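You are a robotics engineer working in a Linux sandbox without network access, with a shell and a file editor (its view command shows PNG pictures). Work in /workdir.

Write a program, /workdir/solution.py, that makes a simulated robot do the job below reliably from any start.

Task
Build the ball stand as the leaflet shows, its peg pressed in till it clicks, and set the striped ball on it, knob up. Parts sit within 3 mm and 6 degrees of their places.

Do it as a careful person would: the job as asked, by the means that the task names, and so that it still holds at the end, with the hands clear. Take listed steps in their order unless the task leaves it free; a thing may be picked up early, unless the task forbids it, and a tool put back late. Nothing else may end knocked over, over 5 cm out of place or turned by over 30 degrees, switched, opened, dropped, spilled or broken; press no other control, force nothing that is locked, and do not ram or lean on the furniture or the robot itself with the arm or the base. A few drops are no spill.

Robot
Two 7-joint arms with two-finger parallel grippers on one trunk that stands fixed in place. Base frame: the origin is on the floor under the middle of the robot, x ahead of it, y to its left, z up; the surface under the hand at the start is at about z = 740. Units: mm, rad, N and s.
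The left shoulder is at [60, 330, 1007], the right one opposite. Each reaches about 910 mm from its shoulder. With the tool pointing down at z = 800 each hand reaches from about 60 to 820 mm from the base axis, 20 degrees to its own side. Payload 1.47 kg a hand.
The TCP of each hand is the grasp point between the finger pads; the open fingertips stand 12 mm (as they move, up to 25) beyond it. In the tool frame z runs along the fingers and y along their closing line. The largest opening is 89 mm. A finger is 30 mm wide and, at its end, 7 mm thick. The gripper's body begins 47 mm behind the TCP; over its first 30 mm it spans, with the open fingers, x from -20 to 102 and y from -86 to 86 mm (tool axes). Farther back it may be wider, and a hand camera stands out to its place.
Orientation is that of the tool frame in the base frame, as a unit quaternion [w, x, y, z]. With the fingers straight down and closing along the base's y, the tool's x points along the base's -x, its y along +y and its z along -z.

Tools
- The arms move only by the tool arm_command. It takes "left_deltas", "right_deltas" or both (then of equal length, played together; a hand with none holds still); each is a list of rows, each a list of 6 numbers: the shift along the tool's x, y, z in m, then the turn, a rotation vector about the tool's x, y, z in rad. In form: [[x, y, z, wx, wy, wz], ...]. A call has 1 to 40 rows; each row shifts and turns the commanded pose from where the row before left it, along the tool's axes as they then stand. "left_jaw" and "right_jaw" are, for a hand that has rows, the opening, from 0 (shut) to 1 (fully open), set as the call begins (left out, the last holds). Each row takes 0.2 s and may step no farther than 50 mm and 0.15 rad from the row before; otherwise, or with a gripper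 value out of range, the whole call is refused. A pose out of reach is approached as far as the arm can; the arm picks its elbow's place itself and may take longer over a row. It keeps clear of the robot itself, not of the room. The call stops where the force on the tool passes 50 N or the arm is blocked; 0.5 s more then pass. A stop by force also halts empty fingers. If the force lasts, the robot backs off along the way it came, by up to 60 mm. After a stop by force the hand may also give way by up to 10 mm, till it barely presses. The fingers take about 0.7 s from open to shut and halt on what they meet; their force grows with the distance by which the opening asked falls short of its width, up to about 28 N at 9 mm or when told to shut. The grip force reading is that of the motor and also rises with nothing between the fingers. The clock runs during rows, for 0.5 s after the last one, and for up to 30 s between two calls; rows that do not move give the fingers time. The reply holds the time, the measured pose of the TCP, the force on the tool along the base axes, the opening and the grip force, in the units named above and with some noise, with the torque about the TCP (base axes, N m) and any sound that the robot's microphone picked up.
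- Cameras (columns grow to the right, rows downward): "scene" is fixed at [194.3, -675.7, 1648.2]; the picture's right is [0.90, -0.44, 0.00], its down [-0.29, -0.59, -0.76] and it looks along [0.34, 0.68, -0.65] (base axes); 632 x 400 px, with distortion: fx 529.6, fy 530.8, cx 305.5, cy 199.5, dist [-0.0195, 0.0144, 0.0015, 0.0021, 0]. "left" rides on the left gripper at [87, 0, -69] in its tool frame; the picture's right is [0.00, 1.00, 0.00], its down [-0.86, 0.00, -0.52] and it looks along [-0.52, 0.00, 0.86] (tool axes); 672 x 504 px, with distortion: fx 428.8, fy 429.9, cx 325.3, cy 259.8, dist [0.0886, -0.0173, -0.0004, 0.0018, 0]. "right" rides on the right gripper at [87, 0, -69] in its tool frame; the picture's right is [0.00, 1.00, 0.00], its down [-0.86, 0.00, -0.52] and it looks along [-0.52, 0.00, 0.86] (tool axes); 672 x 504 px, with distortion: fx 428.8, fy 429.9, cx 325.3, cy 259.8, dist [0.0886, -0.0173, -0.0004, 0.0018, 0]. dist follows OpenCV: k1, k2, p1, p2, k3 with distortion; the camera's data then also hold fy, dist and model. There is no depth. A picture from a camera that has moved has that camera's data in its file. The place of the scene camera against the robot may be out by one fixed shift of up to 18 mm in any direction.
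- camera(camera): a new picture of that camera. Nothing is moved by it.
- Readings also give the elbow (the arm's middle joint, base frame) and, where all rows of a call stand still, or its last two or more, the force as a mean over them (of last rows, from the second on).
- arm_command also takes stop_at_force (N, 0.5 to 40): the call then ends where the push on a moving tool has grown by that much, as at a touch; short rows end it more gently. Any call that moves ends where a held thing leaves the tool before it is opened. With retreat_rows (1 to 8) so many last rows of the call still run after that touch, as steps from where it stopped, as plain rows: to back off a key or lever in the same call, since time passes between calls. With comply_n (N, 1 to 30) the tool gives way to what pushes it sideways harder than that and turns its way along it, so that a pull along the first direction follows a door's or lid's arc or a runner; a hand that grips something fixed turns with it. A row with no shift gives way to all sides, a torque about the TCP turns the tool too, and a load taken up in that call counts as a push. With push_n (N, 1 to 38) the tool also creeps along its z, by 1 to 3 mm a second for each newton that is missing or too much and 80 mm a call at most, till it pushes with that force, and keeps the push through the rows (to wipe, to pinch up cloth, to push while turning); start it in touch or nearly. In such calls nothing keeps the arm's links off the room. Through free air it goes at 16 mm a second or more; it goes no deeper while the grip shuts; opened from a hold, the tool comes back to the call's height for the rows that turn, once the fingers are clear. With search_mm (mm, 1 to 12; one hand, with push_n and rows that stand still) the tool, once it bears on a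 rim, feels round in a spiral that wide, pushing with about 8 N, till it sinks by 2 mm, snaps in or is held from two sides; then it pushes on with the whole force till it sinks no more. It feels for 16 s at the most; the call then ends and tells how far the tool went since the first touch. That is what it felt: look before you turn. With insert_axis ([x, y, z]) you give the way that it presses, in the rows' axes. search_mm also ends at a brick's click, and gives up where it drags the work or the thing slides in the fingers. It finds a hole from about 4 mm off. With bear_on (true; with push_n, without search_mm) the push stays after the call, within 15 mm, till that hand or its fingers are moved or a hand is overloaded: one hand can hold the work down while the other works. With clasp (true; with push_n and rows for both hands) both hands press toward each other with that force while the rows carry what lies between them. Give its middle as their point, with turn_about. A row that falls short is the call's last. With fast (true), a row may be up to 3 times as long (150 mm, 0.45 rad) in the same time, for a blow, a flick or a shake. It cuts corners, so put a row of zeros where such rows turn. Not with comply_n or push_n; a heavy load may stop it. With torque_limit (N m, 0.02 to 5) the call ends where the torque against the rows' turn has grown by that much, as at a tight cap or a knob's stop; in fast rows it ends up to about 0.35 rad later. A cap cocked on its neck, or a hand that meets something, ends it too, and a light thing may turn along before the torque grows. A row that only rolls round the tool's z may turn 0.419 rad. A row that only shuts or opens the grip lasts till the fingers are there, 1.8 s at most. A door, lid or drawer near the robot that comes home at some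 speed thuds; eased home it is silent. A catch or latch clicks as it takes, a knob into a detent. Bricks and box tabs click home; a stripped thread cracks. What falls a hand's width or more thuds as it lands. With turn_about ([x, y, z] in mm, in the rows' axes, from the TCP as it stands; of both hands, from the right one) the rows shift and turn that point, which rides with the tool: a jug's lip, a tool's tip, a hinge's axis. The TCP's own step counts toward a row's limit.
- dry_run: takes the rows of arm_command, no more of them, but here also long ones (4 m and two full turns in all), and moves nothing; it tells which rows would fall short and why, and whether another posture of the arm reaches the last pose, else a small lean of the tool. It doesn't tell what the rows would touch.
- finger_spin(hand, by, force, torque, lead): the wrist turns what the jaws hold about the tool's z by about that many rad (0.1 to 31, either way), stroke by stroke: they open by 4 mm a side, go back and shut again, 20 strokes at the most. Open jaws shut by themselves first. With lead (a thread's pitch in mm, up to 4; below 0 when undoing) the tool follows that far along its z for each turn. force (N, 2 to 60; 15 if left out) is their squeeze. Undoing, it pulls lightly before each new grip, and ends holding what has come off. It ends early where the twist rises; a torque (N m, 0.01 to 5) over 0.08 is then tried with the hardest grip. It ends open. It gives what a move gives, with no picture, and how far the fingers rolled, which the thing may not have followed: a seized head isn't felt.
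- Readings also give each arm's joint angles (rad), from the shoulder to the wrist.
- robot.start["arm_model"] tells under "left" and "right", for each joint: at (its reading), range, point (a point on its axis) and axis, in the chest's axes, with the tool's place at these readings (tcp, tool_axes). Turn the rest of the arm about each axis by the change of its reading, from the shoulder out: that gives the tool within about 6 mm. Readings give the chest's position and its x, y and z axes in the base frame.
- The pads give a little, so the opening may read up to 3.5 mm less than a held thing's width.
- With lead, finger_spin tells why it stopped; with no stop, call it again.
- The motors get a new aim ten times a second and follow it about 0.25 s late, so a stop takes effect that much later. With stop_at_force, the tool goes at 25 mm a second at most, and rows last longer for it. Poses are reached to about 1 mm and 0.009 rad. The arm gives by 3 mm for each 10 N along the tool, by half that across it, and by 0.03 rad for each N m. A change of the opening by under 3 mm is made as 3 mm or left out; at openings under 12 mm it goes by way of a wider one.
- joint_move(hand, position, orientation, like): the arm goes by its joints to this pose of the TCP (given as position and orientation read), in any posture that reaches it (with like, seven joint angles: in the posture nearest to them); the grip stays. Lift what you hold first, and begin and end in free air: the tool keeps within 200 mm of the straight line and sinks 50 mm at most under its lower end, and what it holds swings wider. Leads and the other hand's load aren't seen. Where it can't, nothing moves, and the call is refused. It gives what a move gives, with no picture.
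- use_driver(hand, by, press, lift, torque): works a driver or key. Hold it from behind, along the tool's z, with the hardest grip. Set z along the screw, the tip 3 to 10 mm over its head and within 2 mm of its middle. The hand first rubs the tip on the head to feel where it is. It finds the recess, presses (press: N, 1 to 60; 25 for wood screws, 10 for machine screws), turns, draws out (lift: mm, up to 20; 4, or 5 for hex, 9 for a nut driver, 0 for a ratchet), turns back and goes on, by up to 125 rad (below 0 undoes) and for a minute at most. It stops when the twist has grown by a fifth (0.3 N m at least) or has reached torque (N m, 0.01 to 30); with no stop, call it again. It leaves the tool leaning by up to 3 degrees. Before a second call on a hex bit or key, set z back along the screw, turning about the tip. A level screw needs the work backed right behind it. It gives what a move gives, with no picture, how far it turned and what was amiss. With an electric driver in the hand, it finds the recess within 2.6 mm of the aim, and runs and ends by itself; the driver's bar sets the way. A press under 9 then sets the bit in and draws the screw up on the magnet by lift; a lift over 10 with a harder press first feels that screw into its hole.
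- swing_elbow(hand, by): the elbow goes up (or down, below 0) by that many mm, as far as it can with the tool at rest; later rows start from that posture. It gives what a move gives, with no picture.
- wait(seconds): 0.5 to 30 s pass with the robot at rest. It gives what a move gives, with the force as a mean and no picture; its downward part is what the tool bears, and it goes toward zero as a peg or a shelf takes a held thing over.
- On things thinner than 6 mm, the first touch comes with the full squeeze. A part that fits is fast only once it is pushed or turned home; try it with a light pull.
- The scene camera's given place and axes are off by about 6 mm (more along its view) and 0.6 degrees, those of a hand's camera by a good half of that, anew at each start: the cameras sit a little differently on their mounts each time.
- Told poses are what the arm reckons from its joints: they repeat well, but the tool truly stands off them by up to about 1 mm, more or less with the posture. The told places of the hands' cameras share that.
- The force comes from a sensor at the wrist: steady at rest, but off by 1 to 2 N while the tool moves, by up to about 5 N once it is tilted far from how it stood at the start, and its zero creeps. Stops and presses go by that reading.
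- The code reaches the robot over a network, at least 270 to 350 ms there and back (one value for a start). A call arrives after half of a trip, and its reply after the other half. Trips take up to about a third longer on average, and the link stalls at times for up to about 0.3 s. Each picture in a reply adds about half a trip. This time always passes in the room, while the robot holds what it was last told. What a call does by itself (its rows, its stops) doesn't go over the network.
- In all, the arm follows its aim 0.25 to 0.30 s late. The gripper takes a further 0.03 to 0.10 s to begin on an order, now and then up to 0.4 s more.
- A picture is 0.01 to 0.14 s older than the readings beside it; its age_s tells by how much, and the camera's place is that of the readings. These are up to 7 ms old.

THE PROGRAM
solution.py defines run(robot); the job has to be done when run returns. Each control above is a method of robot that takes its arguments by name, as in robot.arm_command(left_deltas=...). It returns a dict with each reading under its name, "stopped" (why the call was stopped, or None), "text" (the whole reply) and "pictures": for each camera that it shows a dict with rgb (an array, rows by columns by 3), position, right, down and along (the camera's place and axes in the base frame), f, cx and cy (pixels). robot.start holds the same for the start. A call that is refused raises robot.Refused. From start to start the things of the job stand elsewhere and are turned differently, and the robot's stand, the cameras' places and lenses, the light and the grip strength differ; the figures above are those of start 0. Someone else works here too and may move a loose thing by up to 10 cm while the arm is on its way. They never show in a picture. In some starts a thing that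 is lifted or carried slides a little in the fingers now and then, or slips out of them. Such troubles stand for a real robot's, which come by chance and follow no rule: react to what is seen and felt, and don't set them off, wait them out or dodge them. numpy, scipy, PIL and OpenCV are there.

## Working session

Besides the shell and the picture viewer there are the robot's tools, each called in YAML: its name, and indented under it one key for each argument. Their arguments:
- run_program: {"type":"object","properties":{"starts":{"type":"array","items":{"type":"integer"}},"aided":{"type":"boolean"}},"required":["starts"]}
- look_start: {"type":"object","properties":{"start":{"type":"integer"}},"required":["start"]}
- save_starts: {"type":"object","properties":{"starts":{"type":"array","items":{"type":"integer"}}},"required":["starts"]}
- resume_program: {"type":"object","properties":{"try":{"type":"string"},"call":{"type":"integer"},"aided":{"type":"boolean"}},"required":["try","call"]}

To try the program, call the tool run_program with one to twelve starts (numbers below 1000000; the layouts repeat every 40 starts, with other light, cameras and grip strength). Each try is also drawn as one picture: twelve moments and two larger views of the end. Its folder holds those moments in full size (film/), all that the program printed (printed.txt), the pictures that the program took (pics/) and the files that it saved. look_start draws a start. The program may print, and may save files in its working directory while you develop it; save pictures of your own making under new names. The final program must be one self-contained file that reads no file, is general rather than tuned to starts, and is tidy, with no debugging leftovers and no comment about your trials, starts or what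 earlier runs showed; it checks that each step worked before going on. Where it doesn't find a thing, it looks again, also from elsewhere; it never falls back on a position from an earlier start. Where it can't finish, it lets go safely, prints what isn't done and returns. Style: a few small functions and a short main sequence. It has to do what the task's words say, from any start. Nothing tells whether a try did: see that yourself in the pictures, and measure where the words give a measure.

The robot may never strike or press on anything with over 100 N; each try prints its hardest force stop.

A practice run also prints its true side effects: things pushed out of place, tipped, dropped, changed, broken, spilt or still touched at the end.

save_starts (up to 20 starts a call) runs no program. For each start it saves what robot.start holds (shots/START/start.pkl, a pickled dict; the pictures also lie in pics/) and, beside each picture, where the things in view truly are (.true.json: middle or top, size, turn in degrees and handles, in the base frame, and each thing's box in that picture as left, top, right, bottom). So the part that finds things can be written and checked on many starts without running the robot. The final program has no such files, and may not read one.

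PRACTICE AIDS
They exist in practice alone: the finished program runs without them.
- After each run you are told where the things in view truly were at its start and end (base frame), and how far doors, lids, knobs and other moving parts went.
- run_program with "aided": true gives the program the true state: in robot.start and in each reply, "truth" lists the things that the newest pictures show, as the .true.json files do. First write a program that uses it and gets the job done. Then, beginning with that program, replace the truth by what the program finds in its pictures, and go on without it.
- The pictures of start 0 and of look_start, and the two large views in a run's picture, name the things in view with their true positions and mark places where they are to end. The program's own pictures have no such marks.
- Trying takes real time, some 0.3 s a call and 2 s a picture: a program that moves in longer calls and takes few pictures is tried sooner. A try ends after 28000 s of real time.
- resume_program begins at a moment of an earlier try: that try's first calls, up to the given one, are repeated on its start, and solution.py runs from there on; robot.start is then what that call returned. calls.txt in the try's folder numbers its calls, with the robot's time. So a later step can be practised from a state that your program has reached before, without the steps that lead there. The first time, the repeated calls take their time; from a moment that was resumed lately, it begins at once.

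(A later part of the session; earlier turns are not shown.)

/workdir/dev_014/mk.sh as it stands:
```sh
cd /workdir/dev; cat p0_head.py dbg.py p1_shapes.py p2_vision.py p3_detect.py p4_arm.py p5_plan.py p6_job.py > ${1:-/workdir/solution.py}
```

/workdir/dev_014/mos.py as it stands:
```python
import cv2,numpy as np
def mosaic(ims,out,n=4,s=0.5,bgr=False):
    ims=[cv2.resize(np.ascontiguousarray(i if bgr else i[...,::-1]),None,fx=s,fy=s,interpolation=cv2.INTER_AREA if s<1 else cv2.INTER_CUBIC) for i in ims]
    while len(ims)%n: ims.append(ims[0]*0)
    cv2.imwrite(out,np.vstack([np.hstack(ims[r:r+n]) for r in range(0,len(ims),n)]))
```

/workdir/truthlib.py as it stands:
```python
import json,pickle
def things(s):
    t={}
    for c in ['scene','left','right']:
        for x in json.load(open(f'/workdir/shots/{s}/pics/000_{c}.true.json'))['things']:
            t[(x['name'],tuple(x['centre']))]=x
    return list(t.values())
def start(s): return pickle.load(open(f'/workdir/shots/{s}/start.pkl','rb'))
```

```bash
cd /workdir; cat dev/p4_arm.py dev/p5_plan.py
```

```text
# ---------------------------------------------------------------- arms

WIDEST = 88.8
HOME_JOINTS = [-0.38, -0.25, 0, 2.2, 0, 1.2, -0.38]


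class Arm:
    def __init__(self, robot, name):
        self.robot, self.name = robot, name
        self.side = 1 if name == "left" else -1
        self.shoulder = np.array([60, 330 * self.side, 1007.0])
        self.home = tool_pose([430, 480 * self.side, 1030], 180)
        self.mount = self.offset = self.lead = np.eye(4)
        self.held = self.hold = None
        self.read(robot.start)
        # The camera's design place holds unless its data differ from it by more than the readings' error.
        stated = inverse(self.told) @ camera_pose(robot.start["pictures"][name])
        self.camera = CAMERA if apart(stated, CAMERA)[0] < 1.8 else stated

    def read(self, reply):
        self.reply = reply
        self.told = shift(*reply[self.name + "_position"])
        self.told[:3, :3] = Rotation.from_quat(np.roll(reply[self.name + "_orientation"], -1)).as_matrix()
        self.opening = reply[self.name + "_opening"]
        self.roll = np.degrees(reply[self.name + "_joint angles"][6])
        self.follow()
        if self.held and self.opening < 4:
            lost, self.held = self.held, None
            LOG('LOST', lost.kind, reply['text'])
            raise Trouble(f"the {lost.kind} slipped out of the fingers")
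        return reply

    def follow(self):
        self.pose = self.told @ self.offset
        if self.held:
            self.held.pose = self.pose @ self.hold

    def look(self):
        """Takes a picture, and from now on reckons the tool's pose as the camera's data do."""
        reply = self.robot.camera(camera=self.name); _recent.append(reply.get('truth') or [])
        data = reply["pictures"][self.name]
        picture = Picture(data, self)
        KEEP(picture, data)
        self.offset = inverse(self.told) @ picture.tool
        self.follow()
        return picture

    def route(self, *goals):
        """Poses a row apart through the goals. The wrist turns the way round that its joint allows."""
        def winding(pose, about):
            yaw, lean = yaw_and_lean(pose)
            middle = heading(pose[:3, 3] - self.shoulder) + 180 + about
            return np.r_[pose[:3, 3], middle + wrap(yaw - middle), lean]
        poses, last = [self.pose], winding(self.pose, 0.5 * self.side * self.roll)
        for goal in (winding(goal, 0) for goal in goals):
            step = goal - last
            turning = np.radians(abs(step[3])) + np.linalg.norm(step[4:])
            count = int(max(np.linalg.norm(step[:3]) / 40, turning / 0.13))
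            poses += [tool_pose(p[:3], p[3], p[4:]) for p in np.linspace(last, goal, count + 2)[1:]]
            last = goal
        return poses

    def play(self, poses, opening=None, **options):
        """Moves through the poses and settles. Returns why the move was cut short, or None."""
        rows = rows_through([self.pose @ self.lead, *poses, poses[-1]])
        if opening is not None:
            options[self.name + "_jaw"] = float(np.clip(opening / WIDEST, 0, 1))
        stopped, self.lead = None, np.eye(4)
        while rows and not stopped:
            stopped = self.read(self.robot.arm_command(**{self.name + "_deltas": rows[:40]}, **options))["stopped"]
            rows = rows[40:]
        LOGCALL(self, poses[-1], opening, options)
        # The arm lands in small steps, so only a part of a small miss is made good by the next move.
        distance, degrees = apart(self.pose, poses[-1])
        kept = [0.6 * (distance < 2.5 and not stopped)] * 3 + [degrees < 0.7] * 3
        self.lead = twist(untwist(inverse(self.pose) @ poses[-1]) * kept)
        return stopped

    def go(self, *goals, **options):
        if self.play(self.route(*goals)[1:], **options):
            raise Trouble(f"the {self.name} hand was stopped on its way")

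    def approach(self, goal, force):
        """Goes to a pose close to things, stopping at a touch, and makes sure that it got there."""
        self.go(goal, stop_at_force=force)
        distance, degrees = apart(self.pose, goal)
        if distance > 12 or degrees > 3.5:
            raise Trouble(f"the {self.name} arm fell short of its goal")

    def grip(self, opening):
        self.play([self.pose @ self.lead] * 4, opening)

    def bear_down(self, goal, force):
        """Pushes straight down toward the goal, and again while that helps. Returns the height left."""
        heights = [np.inf, np.inf]
        while len(heights) < 4 or heights[-1] < heights[-2] - 1:
            steps = np.arange(self.pose[2, 3] - goal[2, 3] - 2, -8 - 0.7 * force, -2.0)
            self.play([raised(goal, height) for height in steps] or [goal], stop_at_force=force)
            heights.append(self.pose[2, 3] - goal[2, 3])
            if heights[-1] < 1.2:
                break
        return heights[-1]

    def reaches(self, *goals):
        poses = self.route(*goals)
        poses = poses[:-1:len(poses) // 38 + 1] + poses[-1:]
        reply = self.robot.dry_run(**{self.name + "_deltas": rows_through(poses)})
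        if self.name + " hand would fall short" in reply: LOG('dry', reply['text'][:300])
        return self.name + " hand would fall short" not in reply

    def reset_posture(self):
        quaternion = np.roll(Rotation.from_matrix(self.home[:3, :3]).as_quat(), 1)
        with contextlib.suppress(self.robot.Refused):
            self.read(self.robot.joint_move(hand=self.name, position=self.home[:3, 3].tolist(),
                                            orientation=quaternion.tolist(), like=HOME_JOINTS))
            self.lead = np.eye(4)

    def strain(self, poses):
        """How awkward each of the tool poses is for this arm; infinite where it is out of reach."""
        along = poses[..., :3, 2]
        wrist = poses[..., :3, 3] - 247 * along - self.shoulder
        depth = np.sum(wrist * along, axis=-1)
        across = np.linalg.norm(wrist - depth[..., None] * along, axis=-1)
        stretch = np.hypot(depth, across - 76)
        lean = np.degrees(np.arccos(np.clip(-along[..., 2], -1, 1)))
        camera = poses[..., :2, 0] + along[..., :2] * poses[..., 2:3, 0] / np.maximum(1 - along[..., 2:], 1e-6)
        outward = np.sum(camera * unit(poses[..., :2, 3] - self.shoulder[:2]), axis=-1)
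        cost = (lean / 20) ** 2 + ramp(stretch, 560, 640) * 4 + ramp(outward, 0, -0.8) * 2
        return np.where((stretch < 640) & (stretch > 230) & (lean < 62) & (outward > -0.8), cost, np.inf)


def rows_through(poses):
    return [(untwist(inverse(a) @ b) * [1e-3, 1e-3, 1e-3, 1, 1, 1]).tolist() for a, b in zip(poses, poses[1:])]


@functools.cache
def gripper_points(opening):
    """Points on the surface of the fingers, the gripper with its camera and the wrist, in the tool frame."""
    links = [(-10, 10, s * (opening / 2 + 15), s * (opening / 2 + 50), -90, -28) for s in (-1, 1)]
    body = [(-24, 24, -54, 54, -90, -45), (-39, 39, -54, 54, -150, -90), (-62, -33, -35, 35, -122, -78),
            (72, 112, -18, 18, -102, -56), (30, 95, -18, 18, -135, -95)]
    bulk = Shape(links + body, [(40, 44, -200, -150, 0, 0), (116, 120, -300, -210, 0, 0)], spacing=2.2)
    return np.r_[Shape(finger_boxes(opening), spacing=0.7).surface, bulk.surface]


# ---------------------------------------------------------------- grasps

@dataclass(eq=False)
class Grasp:
    pose: np.ndarray  # of the tool, in the thing's frame
    width: float
    cost: float
    seats: bool  # whether the part can be fitted to the stand in this grasp

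    def holds(self, opening):
        return abs(opening - self.width) < max(3.5, self.width / 6)


# Where each kind can be pinched, the best first: a frame with y along the closing line, the width, how far the
# fingertips may pass that point, and a cost.
RAIL_PINCHES = [(shift(x, 0, 12) @ turn(X, a), width, 8, cost + a / 90) for x, cost in ((30, 0), (64, 3))
                for a, width in ((0, 20), (90, 24))]
PINCHES = {
    "lower rail": RAIL_PINCHES,
    "cross rail": RAIL_PINCHES,
    "peg": [(shift(z=28), 16, 7, 0), (shift(z=9), 6.9, 6, 12)],
    "post": [(shift(z=z) @ turn(Z, a), 18, 12, cost + a / 90) for z, cost in ((62, 0), (38, 4), (12, 8))
             for a in (0, 90)],
    "top ring": [(turn(Z, a) @ shift(0, 50, 5), 34.3, 3.5, cost) for a, cost in ((45, 0), (15, 3), (75, 3))],
    "ball": [(shift(z=63), 17.6, 10, 0)],
}
FOLDS = {"lower rail": 2, "cross rail": 2, "peg": 24, "post": 2, "top ring": 4, "ball": 24}
SLACK = 16  # how much wider than a thing the fingers are opened round it
HOVER = 80  # how far the tool stands back for a look


def alike(kind, poses):
    """All the poses that look the same as the given ones."""
    return np.array([pose @ turn(Z, 360 * i / FOLDS[kind]) for pose in poses for i in range(FOLDS[kind])])


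def shows_the_joint(kind, pose):
    """Whether the camera, in this grasp, sees where the part meets the stand."""
    slant = angle(pose[:3, 2], -Z)
    if kind == "peg":
        return 25 < slant < 45 and pose[2, 0] < 0
    return slant < 21 and (kind != "cross rail" or inverse(pose)[0, 3] > 0) or kind in ("lower rail", "ball")


@functools.cache
def grasps(kind):
    """The grasps at which the gripper itself stays clear of the thing."""
    found = []
    for frame, width, deepest, cost in PINCHES[kind]:
        points = gripper_points(round(width + 7))[::3]
        for pitch, flip, side, share in itertools.product(range(0, 360, 10), (0, 180), (0, -9, 9), (1, 0.7, 0.4, 0.15)):
            pose = frame @ turn(Y, pitch) @ turn(Z, flip) @ shift(side, 0, share * deepest - fingertip(width))
            if nearness(apply(pose, points), [(SHAPES[kind], np.eye(4))], 3).min() > 1:
                seats = cost == 0 and shows_the_joint(kind, pose)
                blind = SHAPES[kind].distance((pose @ CAMERA)[:3, 3]) < 40
                found.append(Grasp(pose, width, cost + abs(side) / 6 + 4 * (1 - share) + 4 * blind, seats))
    return found


def room(poses, points, obstacles, limit=15.0):
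    """The least gap between the points, carried through the poses, and the obstacles."""
    gap = limit
    for pose in poses:
        gap = min(gap, nearness(apply(pose, points), obstacles, limit).min())
        if gap < 2:
            break
    return gap


def crowding(tool, opening, obstacles):
    """A cost for how narrowly the gripper gets to the pose and away; infinite if it does not."""
    points = gripper_points(round(opening))
    if apply(tool, points)[:, 2].min() < TABLE + 1.2:
        return np.inf
    gap = room([tool, *(move(tool, d) for d in (25, 50, HOVER) for move in (backed, raised))], points, obstacles)
    return np.inf if gap < 2 else 12 / gap - 0.8


def stations(arm, poses, choices):
    """The tool's pose and a first cost for each pose of a thing (rows) and each grasp (columns)."""
    tools = poses[:, None] @ np.array([grasp.pose for grasp in choices])
    tip = np.array([fingertip(grasp.width) for grasp in choices])
    half = np.array([grasp.width + SLACK for grasp in choices]) / 2 + 7
    up = tools[..., 2, :]
    lowest = up[..., 3] + tip * up[..., 2] - 15 * np.abs(up[..., 0]) - half * np.abs(up[..., 1])
    return tools, np.where(lowest > TABLE + 1.2, arm.strain(tools), np.inf)


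@dataclass(eq=False)
class Target:
    poses: list  # any of which will do
    base: list = ()  # the things that will carry the part, if not the table
    entry: float = 0  # how far above its place the part first meets them
    final: bool = False


@dataclass(eq=False)
class Move:
    thing: Thing
    target: Target
    arm: Arm
    grasp: Grasp
    pick: np.ndarray  # poses of the thing
    place: np.ndarray
    cost: float


def moves(arms, thing, target, obstacles):
    """Yields ways to take the thing to the target in one grasp, the best first.

    The costly check for collisions is made only for the candidate that is best so far.
    """
    if not target.poses:
        return
    choices = [grasp for grasp in grasps(thing.kind) if grasp.seats or not target.final]
    ends = alike(thing.kind, [thing.pose]), alike(thing.kind, target.poses)
    tables = [[np.concatenate(column, axis=1) for column in zip(*(stations(arm, poses, choices) for arm in arms))]
              for poses in ends]
    base = np.tile([grasp.cost for grasp in choices], len(arms))
    total = base + sum(cost.min(axis=0) for _, cost in tables)
    checked = set()
    while np.isfinite(total.min()) and len(checked) < 1500:
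        column = total.argmin()
        grasp, rows = choices[column % len(choices)], [cost[:, column].argmin() for _, cost in tables]
        end = next((end for end in (0, 1) if (end, rows[end], column) not in checked), None)
        if end is None:
            arm = arms[column // len(choices)]
            yield Move(thing, target, arm, grasp, ends[0][rows[0]], ends[1][rows[1]], total[column])
            base += 3 * (np.abs(total - total[column]) < 1.5)
            base[column] = np.inf
            total = base + sum(cost.min(axis=0) for _, cost in tables)
        else:
            tools, cost = tables[end]
            checked.add((end, rows[end], column))
            cost[rows[end], column] += crowding(tools[rows[end], column], grasp.width + SLACK, obstacles)
            total[column] = base[column] + sum(cost[:, column].min() for _, cost in tables)


def within_reach(move):
    start, end = move.pick @ move.grasp.pose, move.place @ move.grasp.pose
    return move.arm.reaches(raised(backed(start, HOVER), 40), start, raised(start, 100), raised(end, 100), end,
                            backed(end, HOVER))
```

```bash
cd /workdir; sed -n 1,280p dev/p6_job.py
```

```text
# ---------------------------------------------------------------- the work cell

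class Cell:
    """The two arms and what is known of the things on the table."""

    def __init__(self, robot):
        self.arms = [Arm(robot, name) for name in ("left", "right")]
        self.things = []
        self.stand = []  # the parts that sit in their places
        self.site = None  # where the stand is built
        self.shifted = []  # the things that were put down short of the stand, once for each time
        self.calibrated = self.clicked = False

    def of(self, kind):
        return [thing for thing in self.things if thing.kind == kind]

    def obstacles(self, *but):
        return [thing.solid for thing in self.things if thing not in but]


def travel(cell, arm, goal, **options):
    """Goes up, across over everything and down to the goal. A load is kept low, lest it fall far."""
    points = gripper_points(round(arm.opening if arm.held else WIDEST))[::3]
    if arm.held:
        points = np.r_[points, apply(arm.hold, arm.held.shape.surface)]

    def safe_level(pose):
        above_table = apply(pose, points)[:, 2].min() - TABLE
        lift = 30 - above_table if arm.held else max(130 - above_table, 0)
        while lift < 300 and room([raised(pose, lift)], points, cell.obstacles(arm.held), 28) < 28:
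            lift += 10
        return pose[2, 3] + lift
    path = arm.route(goal)
    levels = maximum_filter1d([safe_level(pose) for pose in path], 3)
    arm.go(*(raised(pose, level - pose[2, 3]) for pose, level in zip(path, levels)), goal, **options)


def park(cell, arm):
    if apart(arm.pose, arm.home)[0] > 5:
        travel(cell, arm, arm.home, opening=WIDEST)
        arm.reset_posture()


# The left camera's places, with the tool's yaw and pitch; the right one's are their mirror images.
VIEWS = [((420, 270, 1140), 180, 20), ((480, 340, 1140), 180, 31), ((720, 340, 1140), 180, 31),
         ((700, 220, 1140), 215, 40), ((720, 70, 1140), 180, 31), ((480, 70, 1140), 180, 31),
         ((420, 110, 1140), 180, 20), ((400, 170, 1090), 20, 0), ((590, 30, 1050), 90, 0), ((620, 400, 1050), 270, 0)]


def photograph(cell, aside):
    """Pictures of the whole table from both hands' cameras, with the views shifted aside by so much."""
    pictures = []
    for arm in cell.arms:
        park(cell, arm)
    for arm in cell.arms:
        for (x, y, z), yaw, pitch in VIEWS:
            facing = turn(Z, yaw * arm.side) @ turn(Y, pitch + 180)
            eye = np.array([x - aside / 2, (y + aside) * arm.side, z])
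            arm.go(shift(*(eye - apply(facing, CAMERA[:3, 3]))) @ facing)
            pictures.append(arm.look())
        park(cell, arm)
    return pictures


def still_there(cell, pictures):
    """Fits the known things anew and returns those that the pictures confirm.

    The stand is fitted as one body. Parts that are locked into it count as confirmed with it, and the others only
    move on their own if they are plainly elsewhere.
    """
    capped = any(ring.pose[2, 3] > TABLE + 60 for ring in cell.of("top ring"))
    locked = ["lower rail", "peg"] + ["cross rail"] * cell.clicked + ["post"] * capped
    intact = cell.stand and fit(cell.stand, pictures, cell.things, ON_TABLE, (12, 6, 3, 2)) > 0.6
    for thing in cell.things:
        fast = intact and thing in cell.stand and thing.kind != "ball"
        if thing.kind == "leaflet" or fast and thing.kind in locked:
            yield thing
        elif STILL(thing, (recheck if fast else refit)(thing, pictures, cell.things)) > 0.47:
            yield thing


def find_on_stand(cell, pictures):
    """Looks for missing parts in their places above the lower rail, where the search of the table does not reach."""
    for kind, rail in itertools.product(missing(cell.things), cell.of("lower rail")):
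        places = [rail.pose @ place for place in ON_LOWER_RAIL.get(kind, [])]
        trials = [Thing(kind, place) for place in places if not any(sits(part, place, 9) for part in cell.of(kind))]
        scores = [refit(trial, pictures, cell.things) for trial in trials]
        LOG('on stand', kind, scores)
        if max(scores, default=0) > 0.6:
            cell.things.append(trials[np.argmax(scores)])


def recognise(cell, pictures):
    """Brings what is known of the things up to date with the pictures."""
    find_on_stand(cell, pictures)
    cell.things = list(still_there(cell, pictures))
    cell.stand, found = [part for part in cell.stand if part in cell.things], []
    for kind in missing(cell.things):
        thing = find(kind, pictures, cell.things + found, fallen=cell.calibrated)
        found += [thing] if thing else []
    cell.things += found
    parts = [thing for thing in found if thing.kind not in ("ball", "leaflet")]
    if not cell.calibrated and len(parts) > 3:
        calibrate(cell.arms, parts, pictures, cell.things)
        cell.calibrated = True
        for arm in cell.arms: LOG('mount', untwist(arm.mount) * [1, 1, 1, 57.3, 57.3, 57.3])
    settle_doubts([thing for thing in cell.things if thing not in cell.stand], pictures, cell.things)
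    for thing in found:
        if STILL(thing, refit(thing, pictures, cell.things)) < 0.5 and thing.kind != "leaflet":
            cell.things.remove(thing)
    find_on_stand(cell, pictures)
    for t in cell.things: LOG('THING', t.kind, P(t.pose), 'new' if t in found else '', VS(t))
    for p in pictures: SNAP(p, cell.things, 'survey', bool(missing(cell.things)) or len(_pics) > 24)


def survey(cell):
    """Looks over the whole table, and again from elsewhere if something is missing."""
    pictures = []
    for aside in (0, 60):
        pictures += photograph(cell, aside)
        recognise(cell, pictures)
        if not missing(cell.things):
            return
    lacking = [kind for kind in missing(cell.things) if kind in PINCHES]
    if lacking:
        raise Trouble("not found: " + ", ".join(lacking))


# ---------------------------------------------------------------- the leaflet's steps

HELD_FAST = ("peg", "post", "top ring")
PEG_TRAVEL = 9  # from where the peg first sticks to its click
ON_LOWER_RAIL = {"peg": [shift(z=5 + PEG_TRAVEL), shift(z=5)], "top ring": [shift(z=74)], "ball": [shift(z=116)],
                 "post": [turn(Z, a) @ shift(NECK) for a in range(0, 360, 90)]}
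ENTRY = {"cross rail": 12, "peg": 10, "post": 24, "top ring": 10, "ball": 0}


def free_spots(cell, thing):
    """A few roomy places for the thing, within easy reach of both arms."""
    grid = np.stack(np.meshgrid(np.arange(380, 660, 10.0), np.arange(-330, 331, 10.0)), -1).reshape(-1, 2)
    levels = np.array([np.c_[grid, np.full(len(grid), TABLE + height)] for height in (5, 50)])
    gap = nearness(levels, cell.obstacles(thing), 200).min(axis=0)
    cost = np.maximum(thing.shape.radius + 70 - gap, 0) / 10 + np.linalg.norm(grid - [450, 0], axis=1) / 100
    for _ in range(3):
        spot = grid[cost.argmin()]
        cost[np.linalg.norm(grid - spot, axis=1) < 70] = np.inf
        yield spot


def ring_place(posts):
    pins = np.array([apply(post.pose, 74 * Z) for post in posts])
    spokes = (pins - pins.mean(axis=0)) @ [1, 1j, 0]
    return shift(*pins.mean(axis=0)) @ turn(Z, np.angle(np.sum(spokes ** 4), deg=True) / 4)


def nest(ring):
    """Where the upright ball sits in a ring."""
    bore, _, _, top, _, _ = ring.shape.turned[0]
    return shift(*apply(ring.pose, (top + np.sqrt(SHAPES["ball"].sphere ** 2 - bore ** 2)) * Z))


def steps(cell):
    """The leaflet's steps after the first: the kind of part, its place and the things that carry it."""
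    (lower,), (cross,), (ring,), posts = (cell.of(kind) for kind in ("lower rail", "cross rail", "top ring", "post"))
    yield "cross rail", lower.pose @ turn(Z, 90), [lower]
    yield "peg", raised(cross.pose, 5), [cross]
    for rail, side in itertools.product((lower, cross), (1, -1)):
        yield "post", rail.pose @ shift(side * NECK), [rail]
    yield "top ring", ring_place(posts), posts
    yield "ball", nest(ring), [ring]


def sits(thing, place, distance, degrees=4):
    """Whether the thing is at the place, in any of the turns that look alike."""
    spin = wrap(heading((inverse(place) @ thing.pose)[:3, 0]) * FOLDS[thing.kind]) / FOLDS[thing.kind]
    point = thing.shape.middle * (thing.kind != "ball")
    return (np.linalg.norm(apply(thing.pose, point) - apply(place, point)) < distance
            and angle(thing.pose[:3, 2], place[:3, 2]) < degrees and abs(spin) < 2 * degrees)


def take_stock(cell):
    """Notes which parts sit in the stand, and returns the steps that are still to do."""
    seated, to_do = cell.stand, []
    cell.stand = [rail for rail in cell.of("lower rail") if tilt(rail.pose) < 4]
    for kind, place, base in steps(cell):
        part = next((part for part in cell.of(kind) if sits(part, place, 4 if part in seated else 2.5)), None)
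        if part and all(thing in cell.stand for thing in base) and (cell.clicked or kind != "peg"):
            part.pose = place if kind in HELD_FAST else part.pose
            cell.stand.append(part)
        else:
            to_do.append((kind, place, base))
    return to_do


# ---------------------------------------------------------------- choosing the next move

def lying_on(cell, thing):
    """The loose parts that the thing would meet if it were lifted."""
    def meets(other):
        outside = thing.surface[nearness(thing.surface, [other.solid], 1) > -2]
        return nearness(outside + np.arange(6, 130, 8)[:, None, None] * Z, [other.solid], 1).min(initial=1) < -2
    return [other for other in cell.things if other.kind in PINCHES and other is not thing and meets(other)]


def in_the_way(cell, part):
    """The loose parts that lie on this one or keep the gripper from it, the likeliest first."""
    def frees(thing):
        return any(moves(cell.arms, part, Target([part.pose]), cell.obstacles(part, thing)))
    near = {thing: np.linalg.norm(thing.middle - part.middle) for thing in cell.things
            if thing.kind in PINCHES and thing is not part}
    return lying_on(cell, part) or sorted((t for t in near if near[t] < 220), key=lambda t: (not frees(t), near[t]))


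def stopovers(cell, thing):
    """Targets at which the thing can be let go for a while: for the ball a ring first, then the table."""
    if thing.kind == "ball":
        rings = [ring for ring in cell.stand if ring.kind == "top ring"] + cell.of("cork ring")
        for slant, ring in itertools.product(range(0, 81, 20), rings):
            yaws = range(0, 360, 30) if slant else [0]
            yield Target([nest(ring) @ turn(Z, yaw) @ turn(Y, slant) for yaw in yaws], [ring])
    rests = RESTS[thing.kind] + [ON_END] * ("rail" in thing.kind)
    for rest, spot in itertools.product(rests, list(free_spots(cell, thing))):
        poses = [on_table(*spot, yaw) @ rest for yaw in range(0, 360, 45)]
        yield Target([pose for pose in poses
                      if nearness(apply(pose, thing.shape.surface), cell.obstacles(thing)).min() > 8])


def awry(kind, pose):
    """How far a thing is from upright. A rail on its side is farther than one on its end."""
    return tilt(pose) + 30 * abs(pose[2, 1]) * ("rail" in kind)


def narrowed(target, test):
    return Target([pose for pose in target.poses if test(pose)], target.base)


def detours(cell, part, target):
    """Stopovers from which the part can be taken on to the target in a new grasp, the easiest first."""
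    def best(pose, goal):
        return next(moves(cell.arms, Thing(part.kind, pose), goal, cell.obstacles(part)), None)
    for stopover in stopovers(cell, part):
        poses = [pose for pose in stopover.poses if not sits(part, pose, 15, 10)] if best(part.pose, stopover) else []
        ways = [(best(part.pose, Target([pose], stopover.base)), best(pose, target)) for pose in poses]
        for there, onward in sorted(filter(all, ways), key=lambda way: way[0].cost + way[1].cost):
            if within_reach(onward):
                yield there.target


def options(cell, kind, target):
    """Things and targets that would further a step, the most direct first."""
    stand = cell.stand if kind != "lower rail" else []
    parts = [part for part in cell.of(kind) if part not in stand]
    intruders = [thing for thing in lying_on(cell, Thing(kind, target.poses[0])) if thing not in [*parts, *target.base]]
    intruders = [thing for thing in intruders if thing not in stand or thing.pose[2, 3] > TABLE + 30]
    free = [part for part in parts if not intruders and not lying_on(cell, part)]
    for part in free:
        yield part, target
    for part in free:
        for stopover in detours(cell, part, target):
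            yield part, stopover
    for part in free:
        for stopover in stopovers(cell, part):
            yield part, narrowed(stopover, lambda pose: awry(kind, pose) < awry(kind, part.pose) - 20)
    for thing in intruders or [*free, *(t for part in parts for t in in_the_way(cell, part) if t not in stand)]:
        for stopover in stopovers(cell, thing) if cell.shifted.count(thing) < 3 and not lying_on(cell, thing) else []:
            yield thing, narrowed(stopover, lambda pose: np.linalg.norm((pose - thing.pose)[:3, 3]) > 50)


def plan(cell, kind, target):
    """The first of the options that an arm can carry out, or None."""
    for thing, goal in options(cell, kind, target):
        for move in itertools.islice(moves(cell.arms, thing, goal, cell.obstacles(thing)), 6):
            LOGMOVE(move)
            if within_reach(move):
                return move
    return None
```

```bash
cd /workdir; sed -n 281,545p dev/p6_job.py
```

```text
# ---------------------------------------------------------------- handling

PADS = shift(z=15)  # where things are pinched, in the tool frame
NUDGES = [(0, 0), (0, 0), (-1, 0), (1, 0), (0, 0.8), (0, -0.8), (-2, 0), (2, 0)]  # along the tool's x and y, try by try


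def track(cell, group, picture, leeway, reaches=(12, 6, 3, 2), least=0.3, frame=None):
    """Follows things in a near picture, unless it shows too little of them."""
    before = [t.pose for t in group]; score = -1.0
    if edge_count(sightings(group, [picture], cell.things)) > 40:
        score = fit(group, [picture], cell.things, leeway, reaches, frame)
        LOG('track', [t.kind for t in group], float(score), D(before[0], group[0].pose), VS(group[0]))
        if score < least:
            SNAP(picture, cell.things, 'not there')
            raise Trouble(f"the {group[0].kind} is not where it should be")


def take(cell, move):
    """Closes in on the thing by sight, grips it, notes how it sits in the fingers and lifts it."""
    arm, thing, grasp = move.arm, move.thing, move.grasp
    thing.pose, leeway = move.pick, FREE if thing.kind == "ball" else ON_TABLE
    travel(cell, arm, backed(thing.pose @ grasp.pose, HOVER), opening=grasp.width + SLACK)
    for distances in ((45,), (6, 0)):
        picture = arm.look()
        track(cell, [thing], picture, leeway, least=0.45)
        SNAP(picture, cell.things, 'hover')
        for distance in distances:
            arm.approach(backed(thing.pose @ grasp.pose, distance), 8)
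    move.pick = thing.pose
    picture = arm.look()
    track(cell, [thing], picture, leeway, (6, 3, 2))
    SNAP(picture, cell.things, 'before')
    if apart(arm.pose, thing.pose @ grasp.pose)[0] > 4:
        raise Trouble(f"the fingers did not get round the {thing.kind}")
    arm.grip(0)
    if not grasp.holds(arm.opening):
        raise Trouble(f"the fingers did not close on the {thing.kind}")
    picture = arm.look()
    miss = untwist(inverse(arm.pose) @ thing.pose @ grasp.pose)
    thing.pose = arm.pose @ twist(miss * [1, 0, 1, 0, 1, 0]) @ inverse(grasp.pose)
    track(cell, [thing], picture, leeway if thing.kind in ("ball", "top ring") else SLIDING, (6, 3, 2), 0)
    track(cell, [thing], picture, ACROSS_PADS, (6, 3, 2), 0, arm.pose @ PADS)
    SNAP(picture, cell.things, 'gripped')
    arm.held, arm.hold = thing, inverse(arm.pose) @ thing.pose
    LOG('hold', untwist(arm.hold @ grasp.pose) * [1, 1, 1, 57.3, 57.3, 57.3])
    arm.go(raised(arm.pose, 30))
    DROP(cell, arm, thing)


def check_hold(cell, move, picture):
    """Finds how the part sits in the fingers by now: it may have sagged and swung between the pads."""
    arm, thing, start = move.arm, move.thing, move.thing.pose
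    down = -(arm.pose + move.pick @ move.grasp.pose)[2]
    frame = arm.pose @ PADS @ turn(Y, heading((down[2], down[0])))
    leeway, gain = (FREE, 0.04) if thing.kind == "top ring" else (ALONG_PADS, 0.1)
    for pitch, sag in itertools.product((0, -7, 7, -15, 15), (0, 3, 6)):
        slid = frame @ shift(z=sag) @ turn(Y, pitch) @ inverse(frame) @ start
        score = adopt(thing, slid, [picture], cell.things, leeway, frame, 0.3, gain)
        if score > 0.62:
            break
    track(cell, [thing], picture, ACROSS_PADS, (3, 2), 0, arm.pose @ PADS)
    arm.hold = inverse(arm.pose) @ thing.pose
    LOG('held', float(score), VS(thing))
    if score < 0.35:
        SNAP(picture, cell.things, 'slid')
        raise Trouble(f"the {thing.kind} has slid in the fingers")


def take_aim(cell, move):
    """Looks at the part in the fingers and at the things that will carry it."""
    if not move.grasp.holds(move.arm.opening):
        raise Trouble(f"the {move.thing.kind} has slid in the fingers")
    picture, base = move.arm.look(), move.target.base
    if edge_count(sightings([move.thing], [picture], cell.things)) > 40:
        check_hold(cell, move, picture)
    if base:
        track(cell, cell.stand if base[0] in cell.stand else base, picture, ON_TABLE)
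    if base and "rail" in base[0].kind:
        track(cell, base, picture, ON_TABLE, (3, 2), 0)
    SNAP(picture, cell.things, 'aim')


def deliver(cell, move):
    """Carries the part to its target and lowers it until it is home, with new aim if it sticks.
    Returns its place."""
    arm, target = move.arm, move.target
    anchor = target.base[0] if target.base else Thing("table", np.eye(4))
    relative = inverse(anchor.pose) @ move.place

    def tool(height, nudge=(0, 0)):
        return raised(anchor.pose @ relative @ inverse(arm.hold), height) @ shift(*nudge)
    travel(cell, arm, tool(target.entry + 35))
    take_aim(cell, move)
    for attempt, nudge in enumerate(NUDGES):
        arm.approach(tool(target.entry + 10), 15)
        take_aim(cell, move)
        for height in (6, 2.5):
            arm.approach(tool(target.entry + height, nudge), 15)
        left = arm.bear_down(tool(0, nudge), 10 if target.entry else 4)
        LOG('SEAT', move.thing.kind, attempt, float(left), D(tool(0), arm.pose))
        if left < (target.entry / 2 + 1 if target.entry else 3 + 2 * attempt):
            if left > 2.2 and target.entry and move.thing.kind != "peg":
                arm.bear_down(tool(0), 22)
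            return anchor.pose @ relative
        arm.go(raised(arm.pose, max(target.entry + 8 - left, 5)))
    raise Trouble(f"the {move.thing.kind} does not go into its place")


def put_back(cell, move):
    """Sets the held thing down gently where it was taken from."""
    arm, tool = move.arm, move.pick @ inverse(move.arm.hold)
    with contextlib.suppress(Trouble):
        travel(cell, arm, raised(tool, 45))
    if arm.held:
        arm.play(arm.route(raised(arm.pose, TABLE - 8 - move.thing.surface[:, 2].min()))[1:], stop_at_force=4)


def release(move):
    move.arm.held = None
    move.arm.grip(move.grasp.width + SLACK)
    move.arm.go(backed(move.arm.pose, HOVER))


def transfer(cell, move):
    """Takes a thing to its target and sees that it stays there. After a setback, the hand is left empty."""
    thing = move.thing
    cell.stand = [part for part in cell.stand if part is not thing]
    try:
        take(cell, move)
        place = deliver(cell, move)
    except (Trouble, move.arm.robot.Refused):
        move.grasp.cost += 1
        if move.arm.held:
            put_back(cell, move)
        raise
    finally:
        release(move)
    picture, thing.pose = move.arm.look(), place
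    if move.target.final and move.target.base:
        track(cell, [*cell.stand, thing], picture, ON_TABLE)
    if move.target.final and thing.kind in HELD_FAST:
        track(cell, [thing], picture, FIXED, least=0.35)
    else:
        track(cell, [thing], picture, FREE if thing.kind == "ball" else ON_TABLE, least=0.45)
    LOG('RESULT', thing.kind, D(place, thing.pose), VS(thing))
    SNAP(picture, cell.things, 'after')
    FAKE(move)
    park(cell, move.arm)


def press_peg(cell, peg, cross):
    """Presses the peg home with the shut fingers."""
    def tool(yaw, height):
        return tool_pose(apply(cross.pose, (5 + peg.shape.high[2] + fingertip(0) + height) * Z), yaw)
    arm, yaw = min(itertools.product(cell.arms, range(0, 360, 30)), key=lambda way:
                   way[0].strain(tool(way[1], 0)) + crowding(tool(way[1], 0), 0, cell.obstacles(peg)))
    travel(cell, arm, tool(yaw, 60), opening=0)
    picture = arm.look()
    track(cell, [*cell.stand, peg], picture, ON_TABLE)
    arm.approach(tool(yaw, 20), 15)
    left = arm.bear_down(tool(yaw, 0), 28)
    LOG('PRESS', float(left))
    cell.clicked = bool(abs(left) < 2.5)
    peg.pose = raised(cross.pose, 5 if cell.clicked else 5 + left)
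    arm.go(raised(arm.pose, 60))
    picture = arm.look()
    track(cell, [*cell.stand, peg], picture, ON_TABLE)
    SNAP(picture, cell.things, 'pressed')
    park(cell, arm)
    if not cell.clicked:
        raise Trouble("the peg did not click home")


def raking_poses(centre, bearing):
    """Poses of the shut fingers just above the table, beside a ball and at this bearing from it."""
    for radius, spin, way, lean in itertools.product((66, 70, 74), (0, 180), range(0, 360, 15), range(0, 50, 5)):
        tip = apply(on_table(*centre[:2], bearing), radius * X)
        pose = tool_pose(tip, bearing + spin, np.radians(lean) * turn(Z, way)[:3, 0])
        yield radius, raised(backed(pose, fingertip(0)), 4 + 15 * abs(pose[2, 0]) + 7 * abs(pose[2, 1]))


def swing_knob(cell, ball):
    """Rakes the knob of a tipped ball round toward the nearer arm, which can then grasp it."""
    centre, facing = ball.pose[:3, 3], heading(ball.pose[:3, 2])
    arm = min(cell.arms, key=lambda arm: np.linalg.norm(arm.shoulder - centre))
    sweep, poses = np.clip(wrap(heading(arm.shoulder - centre) - facing), -60, 60), []
    for bearing in facing + np.linspace(-26, abs(sweep) - 12, 8) * np.sign(sweep):
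        obstacles = cell.obstacles(ball) + [(SHAPES["sphere"], ball.pose) if poses else ball.solid]
        ranked = sorted(((arm.strain(pose) + radius / 3 + (apart(pose, poses[-1])[1] / 10 if poses else 0), pose)
                         for radius, pose in raking_poses(centre, bearing)), key=lambda entry: entry[0])
        pose = next((pose for cost, pose in ranked if cost < np.inf and crowding(pose, 0, obstacles) < np.inf), None)
        if pose is None or poses and apart(pose, poses[-1])[1] > 45:
            break
        poses.append(pose)
    for p in poses: LOG('SWING', facing, P(p), np.linalg.norm((p @ shift(z=24.5))[:2, 3] - centre[:2]))
    if len(poses) > 3 and arm.reaches(backed(poses[0], HOVER), *poses):
        travel(cell, arm, backed(poses[0], HOVER), opening=0)
        picture = arm.look()
        track(cell, [ball], picture, FREE)
        SNAP(picture, cell.things, 'swing')
        poses = [shift(*(ball.pose[:2, 3] - centre[:2])) @ pose for pose in poses]
        arm.approach(poses[0], 8)
        arm.play(arm.route(*poses)[1:], stop_at_force=8)
        arm.go(raised(backed(arm.pose, HOVER), 20))


# ---------------------------------------------------------------- the job

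def advance(cell, kind, target):
    """Makes one move that brings a part of this kind nearer to its target."""
    move, (ball,) = plan(cell, kind, target), cell.of("ball")
    if not move:
        if tilt(ball.pose) > 100:
            swing_knob(cell, ball)
        raise Trouble(f"no grasp brings the {kind} to its place as things lie")
    try:
        transfer(cell, move)
    except Trouble:
        cell.things.remove(move.thing)  # it has to be found anew
        raise
    if not move.target.final:
        cell.shifted.append(move.thing)


def work_on(cell, kind, place, base):
    """Takes the next action toward one of the leaflet's steps; the lower rail is laid out before all others."""
    (lower,), (peg,) = cell.of("lower rail"), cell.of("peg")
    astray = cell.site is None or np.linalg.norm(lower.pose[:2, 3] - cell.site) > 25
    if not cell.stand or kind == "cross rail" and astray:
        cell.site = next(free_spots(cell, lower))
        advance(cell, "lower rail", Target([on_table(*cell.site, yaw) for yaw in (45, -45)], final=True))
    elif kind == "peg" and sits(peg, raised(place, PEG_TRAVEL), PEG_TRAVEL + 3, 15):
        press_peg(cell, peg, base[0])
    else:
        advance(cell, kind, Target([raised(place, PEG_TRAVEL * (kind == "peg"))], base, ENTRY[kind], final=True))


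def give_up(cell, robot, to_do):
    with contextlib.suppress(Trouble, robot.Refused):
        for arm in cell.arms:
            park(cell, arm)
    print("Not done:", ", ".join(kind for kind, _, _ in to_do) or "the check of all the steps")


def run(robot):
    """Works through the steps. The whole table is looked over first, last, and after each setback."""
    cell, to_do, setbacks = Cell(robot), [], 0
    SETUP(robot)
    for _ in range(60):
        try:
            if setbacks or not to_do:
                survey(cell)
                to_do = take_stock(cell)
            if not to_do:
                print("The stand is built and the ball sits on it.")
                return
            work_on(cell, *to_do[0])
            to_do, setbacks = take_stock(cell), 0
        except (Trouble, robot.Refused) as trouble:
            LOG('TROUBLE', trouble)
            print(f"Setback: {trouble}.")
            setbacks += 1
        if setbacks > 8 or OVERTIME():
            break
    give_up(cell, robot, to_do)
```

```bash
cd /workdir; cat dev/snaps.py dev/dbg.py dev/tail_dbg.py dev/mk.sh; ls runs/025_start176 | head -100; sed -n 1,64p runs/025_start176/log.txt | cut -c1-200
```

```text
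# usage: snaps.py run out.png scale idx...   (overlay of model edges on the snapped pictures)
exec(open('/workdir/dev/off.py').read())
def snaps(run,want=None):
    out={}
    with open(f'/workdir/runs/{run}/snaps.pkl','rb') as f:
        while True:
            try: i,d=pickle.load(f)
            except EOFError: break
            if want is not None and not (want(i,d) if callable(want) else i in want): continue
            d['rgb']=cv2.imdecode(d['rgb'],1)[...,::-1]
            a=FA(d['hand']); a.opening=d['opening']; a.mount=d['mount']
            p=Picture(d,a); p.raw=d['rgb']; p.tag=d['tag']; p.things=[Thing(k,q) for k,q in d['things']]
            out[i]=p
    return out
if __name__=='__main__':
    idx=[int(i) for i in sys.argv[4:]]; S=snaps(sys.argv[1],idx); s=float(sys.argv[3])
    ims=[]
    for i in idx:
        p=S[i]; im=np.ascontiguousarray(draw(p,[t for t in p.things if t.kind!='leaflet'],max(s,1)))
        cv2.putText(im,f'{i} {p.tag}',(5,25),0,0.9,(255,255,255),2); ims.append(im)
    mosaic(ims,sys.argv[2],min(len(ims),max(1,int(2100/(672*s)))),min(s,1))


import pickle, time as _time
np.set_printoptions(suppress=True, precision=2, linewidth=200)
_log = open('log.txt', 'w'); _pics = []; _t0 = _time.time(); _truth = [None]
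KIND={'lower rail':'lower rail','cross rail':'cross rail','slotted post':'post','top ring':'top ring','peg block':'block','cork ring':'cork ring','locking peg':'peg','striped ball':'ball','leaflet':'leaflet'}
def LOG(*a):
    print('%4d' % (_time.time() - _t0), *[round(x, 2) if isinstance(x, float) else x for x in a], file=_log, flush=True)
_recent = []
def KEEP(picture, data):
    picture.index = len(_pics); _pics.append(1)
    d = dict(data); d.update(hand=picture.arm.name, opening=picture.arm.opening)
    d['rgb'] = cv2.imencode('.png', data['rgb'][..., ::-1])[1]
    picture.data = d
    LOG('picture', picture.index)
def SNAP(picture, things, tag='', keep=True):
    d = dict(picture.data); d.update(mount=picture.arm.mount, things=[(t.kind, t.pose.copy()) for t in things], tag=tag)
    if not keep: d['rgb'] = cv2.imencode('.jpg', cv2.imdecode(d['rgb'], 1), [cv2.IMWRITE_JPEG_QUALITY, 97])[1]
    with open('snaps.pkl', 'ab') as f: pickle.dump((picture.index, d), f)
def LOGCALL(arm, goal, opening, options):
    r = arm.reply; n = arm.name
    extra = [l for l in r['text'].split('\n') if not l.startswith(('left_', 'right_', 'time_s', 'chest', 'stopped', 'left joints', 'right joints'))]
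    LOG('  call', n[0], r['time_s'], arm.pose[:3, 3].round(1), 'err', (untwist(inverse(goal) @ arm.pose) * [1, 1, 1, 57.3, 57.3, 57.3]).round(1), 'F', r[n + '_wrist_force'], 'open', r[n + '_opening'], r[n + '_grip_force'],
        ' '.join(str(v) for k, v in options.items() if 'jaw' not in k), (r['stopped'] or '').replace('the force on the tool changed by as much as was asked', 'touch').split('; the commanded')[0][:200], [e[:200] for e in extra] or '')
def P(pose):
    return '%s yaw %.1f tilt %.1f' % (pose[:3, 3].round(2), heading(pose[:3, 0]), angle(pose[:3, 2], Z))
def D(a, b):
    return untwist(inverse(a) @ b) * [1, 1, 1, 57.3, 57.3, 57.3]
def LOGMOVE(m):
    a, b = m.pick @ m.grasp.pose, m.place @ m.grasp.pose
    LOG('MOVE', m.thing.kind, m.arm.name, 'final' if m.target.final else 'stop', 'cost %.1f' % m.cost, m.pick[:3, 3].round(), 'tilt %.0f lean %.0f ->' % (tilt(m.pick), 180 - tilt(a)), m.place[:3, 3].round(), 'tilt %.0f lean %.0f' % (tilt(m.place), 180 - tilt(b)))
def VS(thing):
    for T in _recent[:-21:-1]:
        c = [x for x in T if KIND.get(x['name']) == thing.kind]
        if c:
            x = min(c, key=lambda x: np.linalg.norm(thing.middle - x['centre']))
            if thing.kind == 'post' and np.linalg.norm(thing.middle - x['centre']) > 25: continue
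            e = (heading(thing.pose[:3, 0]) - x['yaw'] + 45) % 90 - 45
            return '| vs truth %s yaw %.1f tilt %.1f/%.1f' % ((thing.middle - x['centre']).round(1), e, tilt(thing.pose), x['tilt'])
    return ''
def STILL(thing, score):
    LOG('still', thing.kind, float(score), VS(thing)); return score
DROPS = []
def DROP(cell, arm, thing):
    if thing.kind in DROPS:
        DROPS.remove(thing.kind); arm.go(raised(arm.pose, 40)); arm.held = None
        arm.play(arm.route(shift(-30, 0, 60) @ arm.pose)[1:], 60); LOG('DROPPED', thing.kind)
        raise Trouble('test drop of the ' + thing.kind)
FAKES = []
def FAKE(move):
    if move.target.final and move.thing.kind in FAKES:
        FAKES.remove(move.thing.kind); raise Trouble('test: forget the ' + move.thing.kind)
def SETUP(robot):
    import os
    LOG('cwd', os.getcwd())
    rail = [t for t in robot.start.get('truth', []) if t['name'] == 'lower rail']
    LOG(rail)
    if rail and np.linalg.norm(np.array(rail[0]['centre'][:2]) - TESTAT) < 3: FAKES.extend(['cross rail', 'peg', 'post', 'top ring', 'ball'])
TESTAT = [0, 0]
def OVERTIME():
    return _time.time() - _t0 > 3300


_run = run
def run(robot):
    for n in ('left', 'right'):
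        if n not in robot.start.get('pictures', {}): robot.start.setdefault('pictures', {})[n] = robot.camera(camera=n)['pictures'][n]
    _run(robot)
cd /workdir/dev; cat p0_head.py dbg.py p1_shapes.py p2_vision.py p3_detect.py p4_arm.py p5_plan.py p6_job.py tail_dbg.py > ${1:-/workdir/solution.py}
calls.txt
film
film.png
log.txt
pics
printed.txt
snaps.pkl
solution.py
   0 cwd /workdir/runs/025_start176
   0 [{'name': 'lower rail', 'centre': [572.0, -17.0, 752.0], 'size': [152.0, 20.0, 24.0], 'yaw': 146.0, 'tilt': 0, 'foot_top_z': [740.0, 764.0]}]
   4   call l 6.5 [ 430.2  480.3 1030.8] err [ 0.2 -0.3 -0.8  0.1  0.   0.1] F [0.2, 0.1, -0.1] open 88.8 0.0   
  10   call r 14.1 [ 429.7 -480.6 1030.3] err [-0.3  0.6 -0.3 -0.1  0.1 -0. ] F [-0.1, 0.1, 0.4] open 88.8 0.1   
  13   call l 17.9 [ 362.1  269.  1045. ] err [-0.1  1.  -0.   0.2 -0.1 -0.3] F [-0.1, 0.0, -0.2] open 88.8 0.0   
  15 picture 0
  16   call l 20.5 [ 441.3  340.5 1036.4] err [ 0.3 -0.5 -0.6 -0.  -0.4 -0. ] F [-0.3, 0.0, -0.1] open 88.8 0.1   
  18 picture 1
  20   call l 23.5 [ 681.7  340.4 1034.8] err [-0.2 -0.4  0.9 -0.1 -0.1 -0.1] F [-0.2, -0.1, -0.4] open 88.8 0.1   
  21 picture 2
  23   call l 26.8 [ 682.6  207.4 1031.5] err [ 0.6  0.4 -0.2 -0.  -0.1 -0.3] F [0.1, -0.4, -0.5] open 88.8 0.1   
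  25 picture 3
  28   call l 30.1 [ 682.2   70.  1035.5] err [ 0.6  0.   0.7  0.3 -0.1 -0.2] F [-0.4, -0.3, -0.1] open 88.8 0.0   
  30 picture 4
  38   call l 33.2 [ 441.5   69.5 1036.2] err [ 0.3  0.5 -0.4  0.2 -0.  -0.2] F [0.0, 0.1, -0.1] open 88.8 0.0   
  50 picture 5
  58   call l 35.3 [ 362.2  109.7 1045.6] err [ 0.2  0.3 -0.6 -0.2 -0.  -0.2] F [0.3, -0.3, 0.2] open 88.8 0.0   
  65 picture 6
 105   call l 42.0 [ 482.5  200.6 1021.1] err [-1.2  0.5 -0.6  0.1 -0.1 -0.2] F [-0.6, -0.1, -0.2] open 88.8 0.0   
 121 picture 7
 136   call l 45.6 [591.1 116.8 980.9] err [-0.  -1.1 -0.4 -0.1 -0.2 -0.4] F [0.3, -0.4, 0.1] open 88.8 0.0   
 140 picture 8
 147   call l 52.3 [620.6 314.1 981.4] err [ 0.9  0.6 -0.9  0.2 -0.2 -0.1] F [0.0, -0.1, -0.3] open 88.8 0.0   
 149 picture 9
 152   call l 57.0 [ 430.1  480.9 1031.7] err [ 0.1 -0.9 -1.7  0.1 -0.4 -0.2] F [0.2, -0.3, -0.4] open 88.8 0.2   
 155   call r 61.5 [ 362.  -269.8 1045.2] err [-0.1 -0.2 -0.3  0.  -0.5 -0.1] F [-0.1, 0.0, -0.1] open 88.8 0.0   
 157 picture 10
 158   call r 63.7 [ 441.3 -340.1 1036.1] err [ 0.1  0.1 -0.4  0.  -0.2 -0.2] F [0.0, -0.1, 0.2] open 88.8 0.0   
 161 picture 11
 163   call r 66.8 [ 681.8 -340.1 1034.4] err [-0.3  0.1  1.3 -0.1 -0.2 -0.2] F [0.1, -0.1, 0.2] open 88.8 0.0   
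 165 picture 12
 166   call r 70.0 [ 682.7 -206.6 1030.6] err [-0.2 -1.   0.3 -0.2 -0.2  0.2] F [-0.1, -0.4, 0.2] open 88.8 0.1   
 168 picture 13
 170   call r 73.2 [ 681.7  -69.8 1034.6] err [-0.3 -0.2  1.2 -0.2 -0.   0.2] F [-0.1, -0.3, 0.2] open 88.8 0.1   
 172 picture 14
 173   call r 76.2 [ 441.2  -70.  1037. ] err [ 0.5 -0.  -1.2  0.  -0.3  0.2] F [-0.2, -0.2, 0.2] open 88.8 0.1   
 175 picture 15
 176   call r 78.4 [ 362.6 -110.1 1046.1] err [ 0.7  0.1 -0.9  0.  -0.   0.1] F [0.1, -0.1, 0.6] open 88.8 0.0   
 178 picture 16
 181   call r 85.0 [ 482.  -198.8 1020.5] err [-0.1  1.  -0.   0.2  0.3  0. ] F [-0.3, 0.1, 0.2] open 88.8 0.0   
 183 picture 17
 184   call r 88.5 [ 589.6 -115.7  979.7] err [ 1.1 -0.4  0.8  0.1  0.1 -0. ] F [-0.2, 0.1, 0.4] open 88.8 0.0   
 186 picture 18
 189   call r 95.1 [ 621.1 -311.8  979.8] err [-1.4 -1.1  0.7 -0.3 -0.1 -0.4] F [-0.1, 0.0, 0.0] open 88.8 0.0   
 191 picture 19
 193   call r 99.6 [ 431.9 -479.1 1031.3] err [ 1.9 -0.9 -1.3 -0.3 -0.6 -0.2] F [-0.1, 0.1, 0.3] open 88.8 0.1   
 208 find leaflet try_out 3 0.89 [888.09 250.88 872.09]
 221 find sphere try_out 9 0.91 [ 742.31 -164.84  787.61]
 245 find top ring try_out 9 0.84 [ 873.11 -183.66  745.  ]
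 275 find lower rail try_out 3 0.38 None
 306 find cross rail try_out 3 0.38 None
 318 find block try_out 2 0.92 [ 622.54 -155.58  752.  ]
 325 find cork ring try_out 1 0.9 [ 672.71 -315.76  747.  ]
 359 find post try_out 18 0.74 [653.15 155.77 782.  ]
 393 find post try_out 18 0.68 [732.99 192.31 782.  ]
 422 find post try_out 18 0.6 [648.18 212.22 782.  ]
 441 find post try_out 18 0.56 [605.83 222.11 782.  ]
 458 find peg try_out 12 0.81 [ 542.23 -102.25  748.  ]
 496 mount [-2.19 -4.85 -3.95  0.31  0.07  0.21]
 496 mount [ 2.27 -0.47  0.09 -0.06 -0.06  0.02]
 509 adopt post 0.9 0.8 18.01 [-0.   -0.    0.    0.   -0.   90.08]
 517 adopt post 0.89 0.82 18.01 [ 0.01 -0.02  0.    0.   -0.   89.96]
 528 adopt post 0.91 0.82 18.0 [-0.   -0.01  0.   -0.   -0.   89.98]
 538 adopt post 0.81 0.89 17.99 [-0.01  0.    0.    0.    0.   89.92]
```

```bash
cd /workdir; cat dev/off.py; cd dev; python snaps.py 025_start176 ../v/m.png 0.75 4 5 6 8 14 15 16 18 2>&1 | tail -5
```

```text
import pickle,glob,time,sys,os
import numpy as np
np.set_printoptions(suppress=True,precision=2,linewidth=150)
for f in ['p0_head','p1_shapes','p2_vision','p3_detect']:
    if os.path.exists(f'/workdir/dev/{f}.py'): exec(compile(open(f'/workdir/dev/{f}.py').read(),f,'exec'))
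sys.path.insert(0,'/workdir');sys.path.insert(0,'/workdir/dev')
from mos import mosaic
import truthlib
class FA:
    def __init__(s,n): s.name=n;s.mount=np.eye(4);s.opening=88.8;s.camera=CAMERA
def load(f):
    P,T=pickle.load(open(f,'rb')); arms={n:FA(n) for n in('left','right')}
    pics=[]
    for p in P:
        arms[p['hand']].opening=p['opening']; q=Picture(p,arms[p['hand']]); q.raw=p['rgb']; pics.append(q)
    return list(arms.values()),pics,T
KIND={'lower rail':'lower rail','cross rail':'cross rail','slotted post':'post','top ring':'top ring','peg block':'block','cork ring':'cork ring','locking peg':'peg','striped ball':'ball','leaflet':'leaflet'}
def from_truth(T):
    out=[]
    for t in T:
        k=KIND.get(t['name'])
        if k is None or k=='leaflet' or (k=='ball' and t['tilt']>2): continue
        th=Thing(k,on_table(*t['centre'][:2],t['yaw'])@RESTS[k][0])
        if k=='ball': th.pose[2,3]=t['centre'][2]-13
        out.append(th)
    return out
def draw(pic,things,s=1,crop=None):
    im=cv2.resize(np.clip(255*(pic.raw/np.percentile(pic.raw,99.7))**0.8,0,255).astype('uint8'),None,fx=s,fy=s,interpolation=cv2.INTER_CUBIC)
    for t in things:
        e=visible_edges(pic,t,things)
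        if len(e[0]):
            for u,v in pic.project(apply(t.pose,e[0]))[0]: cv2.circle(im,(int((u+.5)*s),int((v+.5)*s)),0 if s<2 else 1,(0,255,255) if t.kind!='cross rail' else (255,0,255),-1)
    return im
D=lambda a,b:untwist(inverse(a)@b); STILL=lambda t,s:s
```

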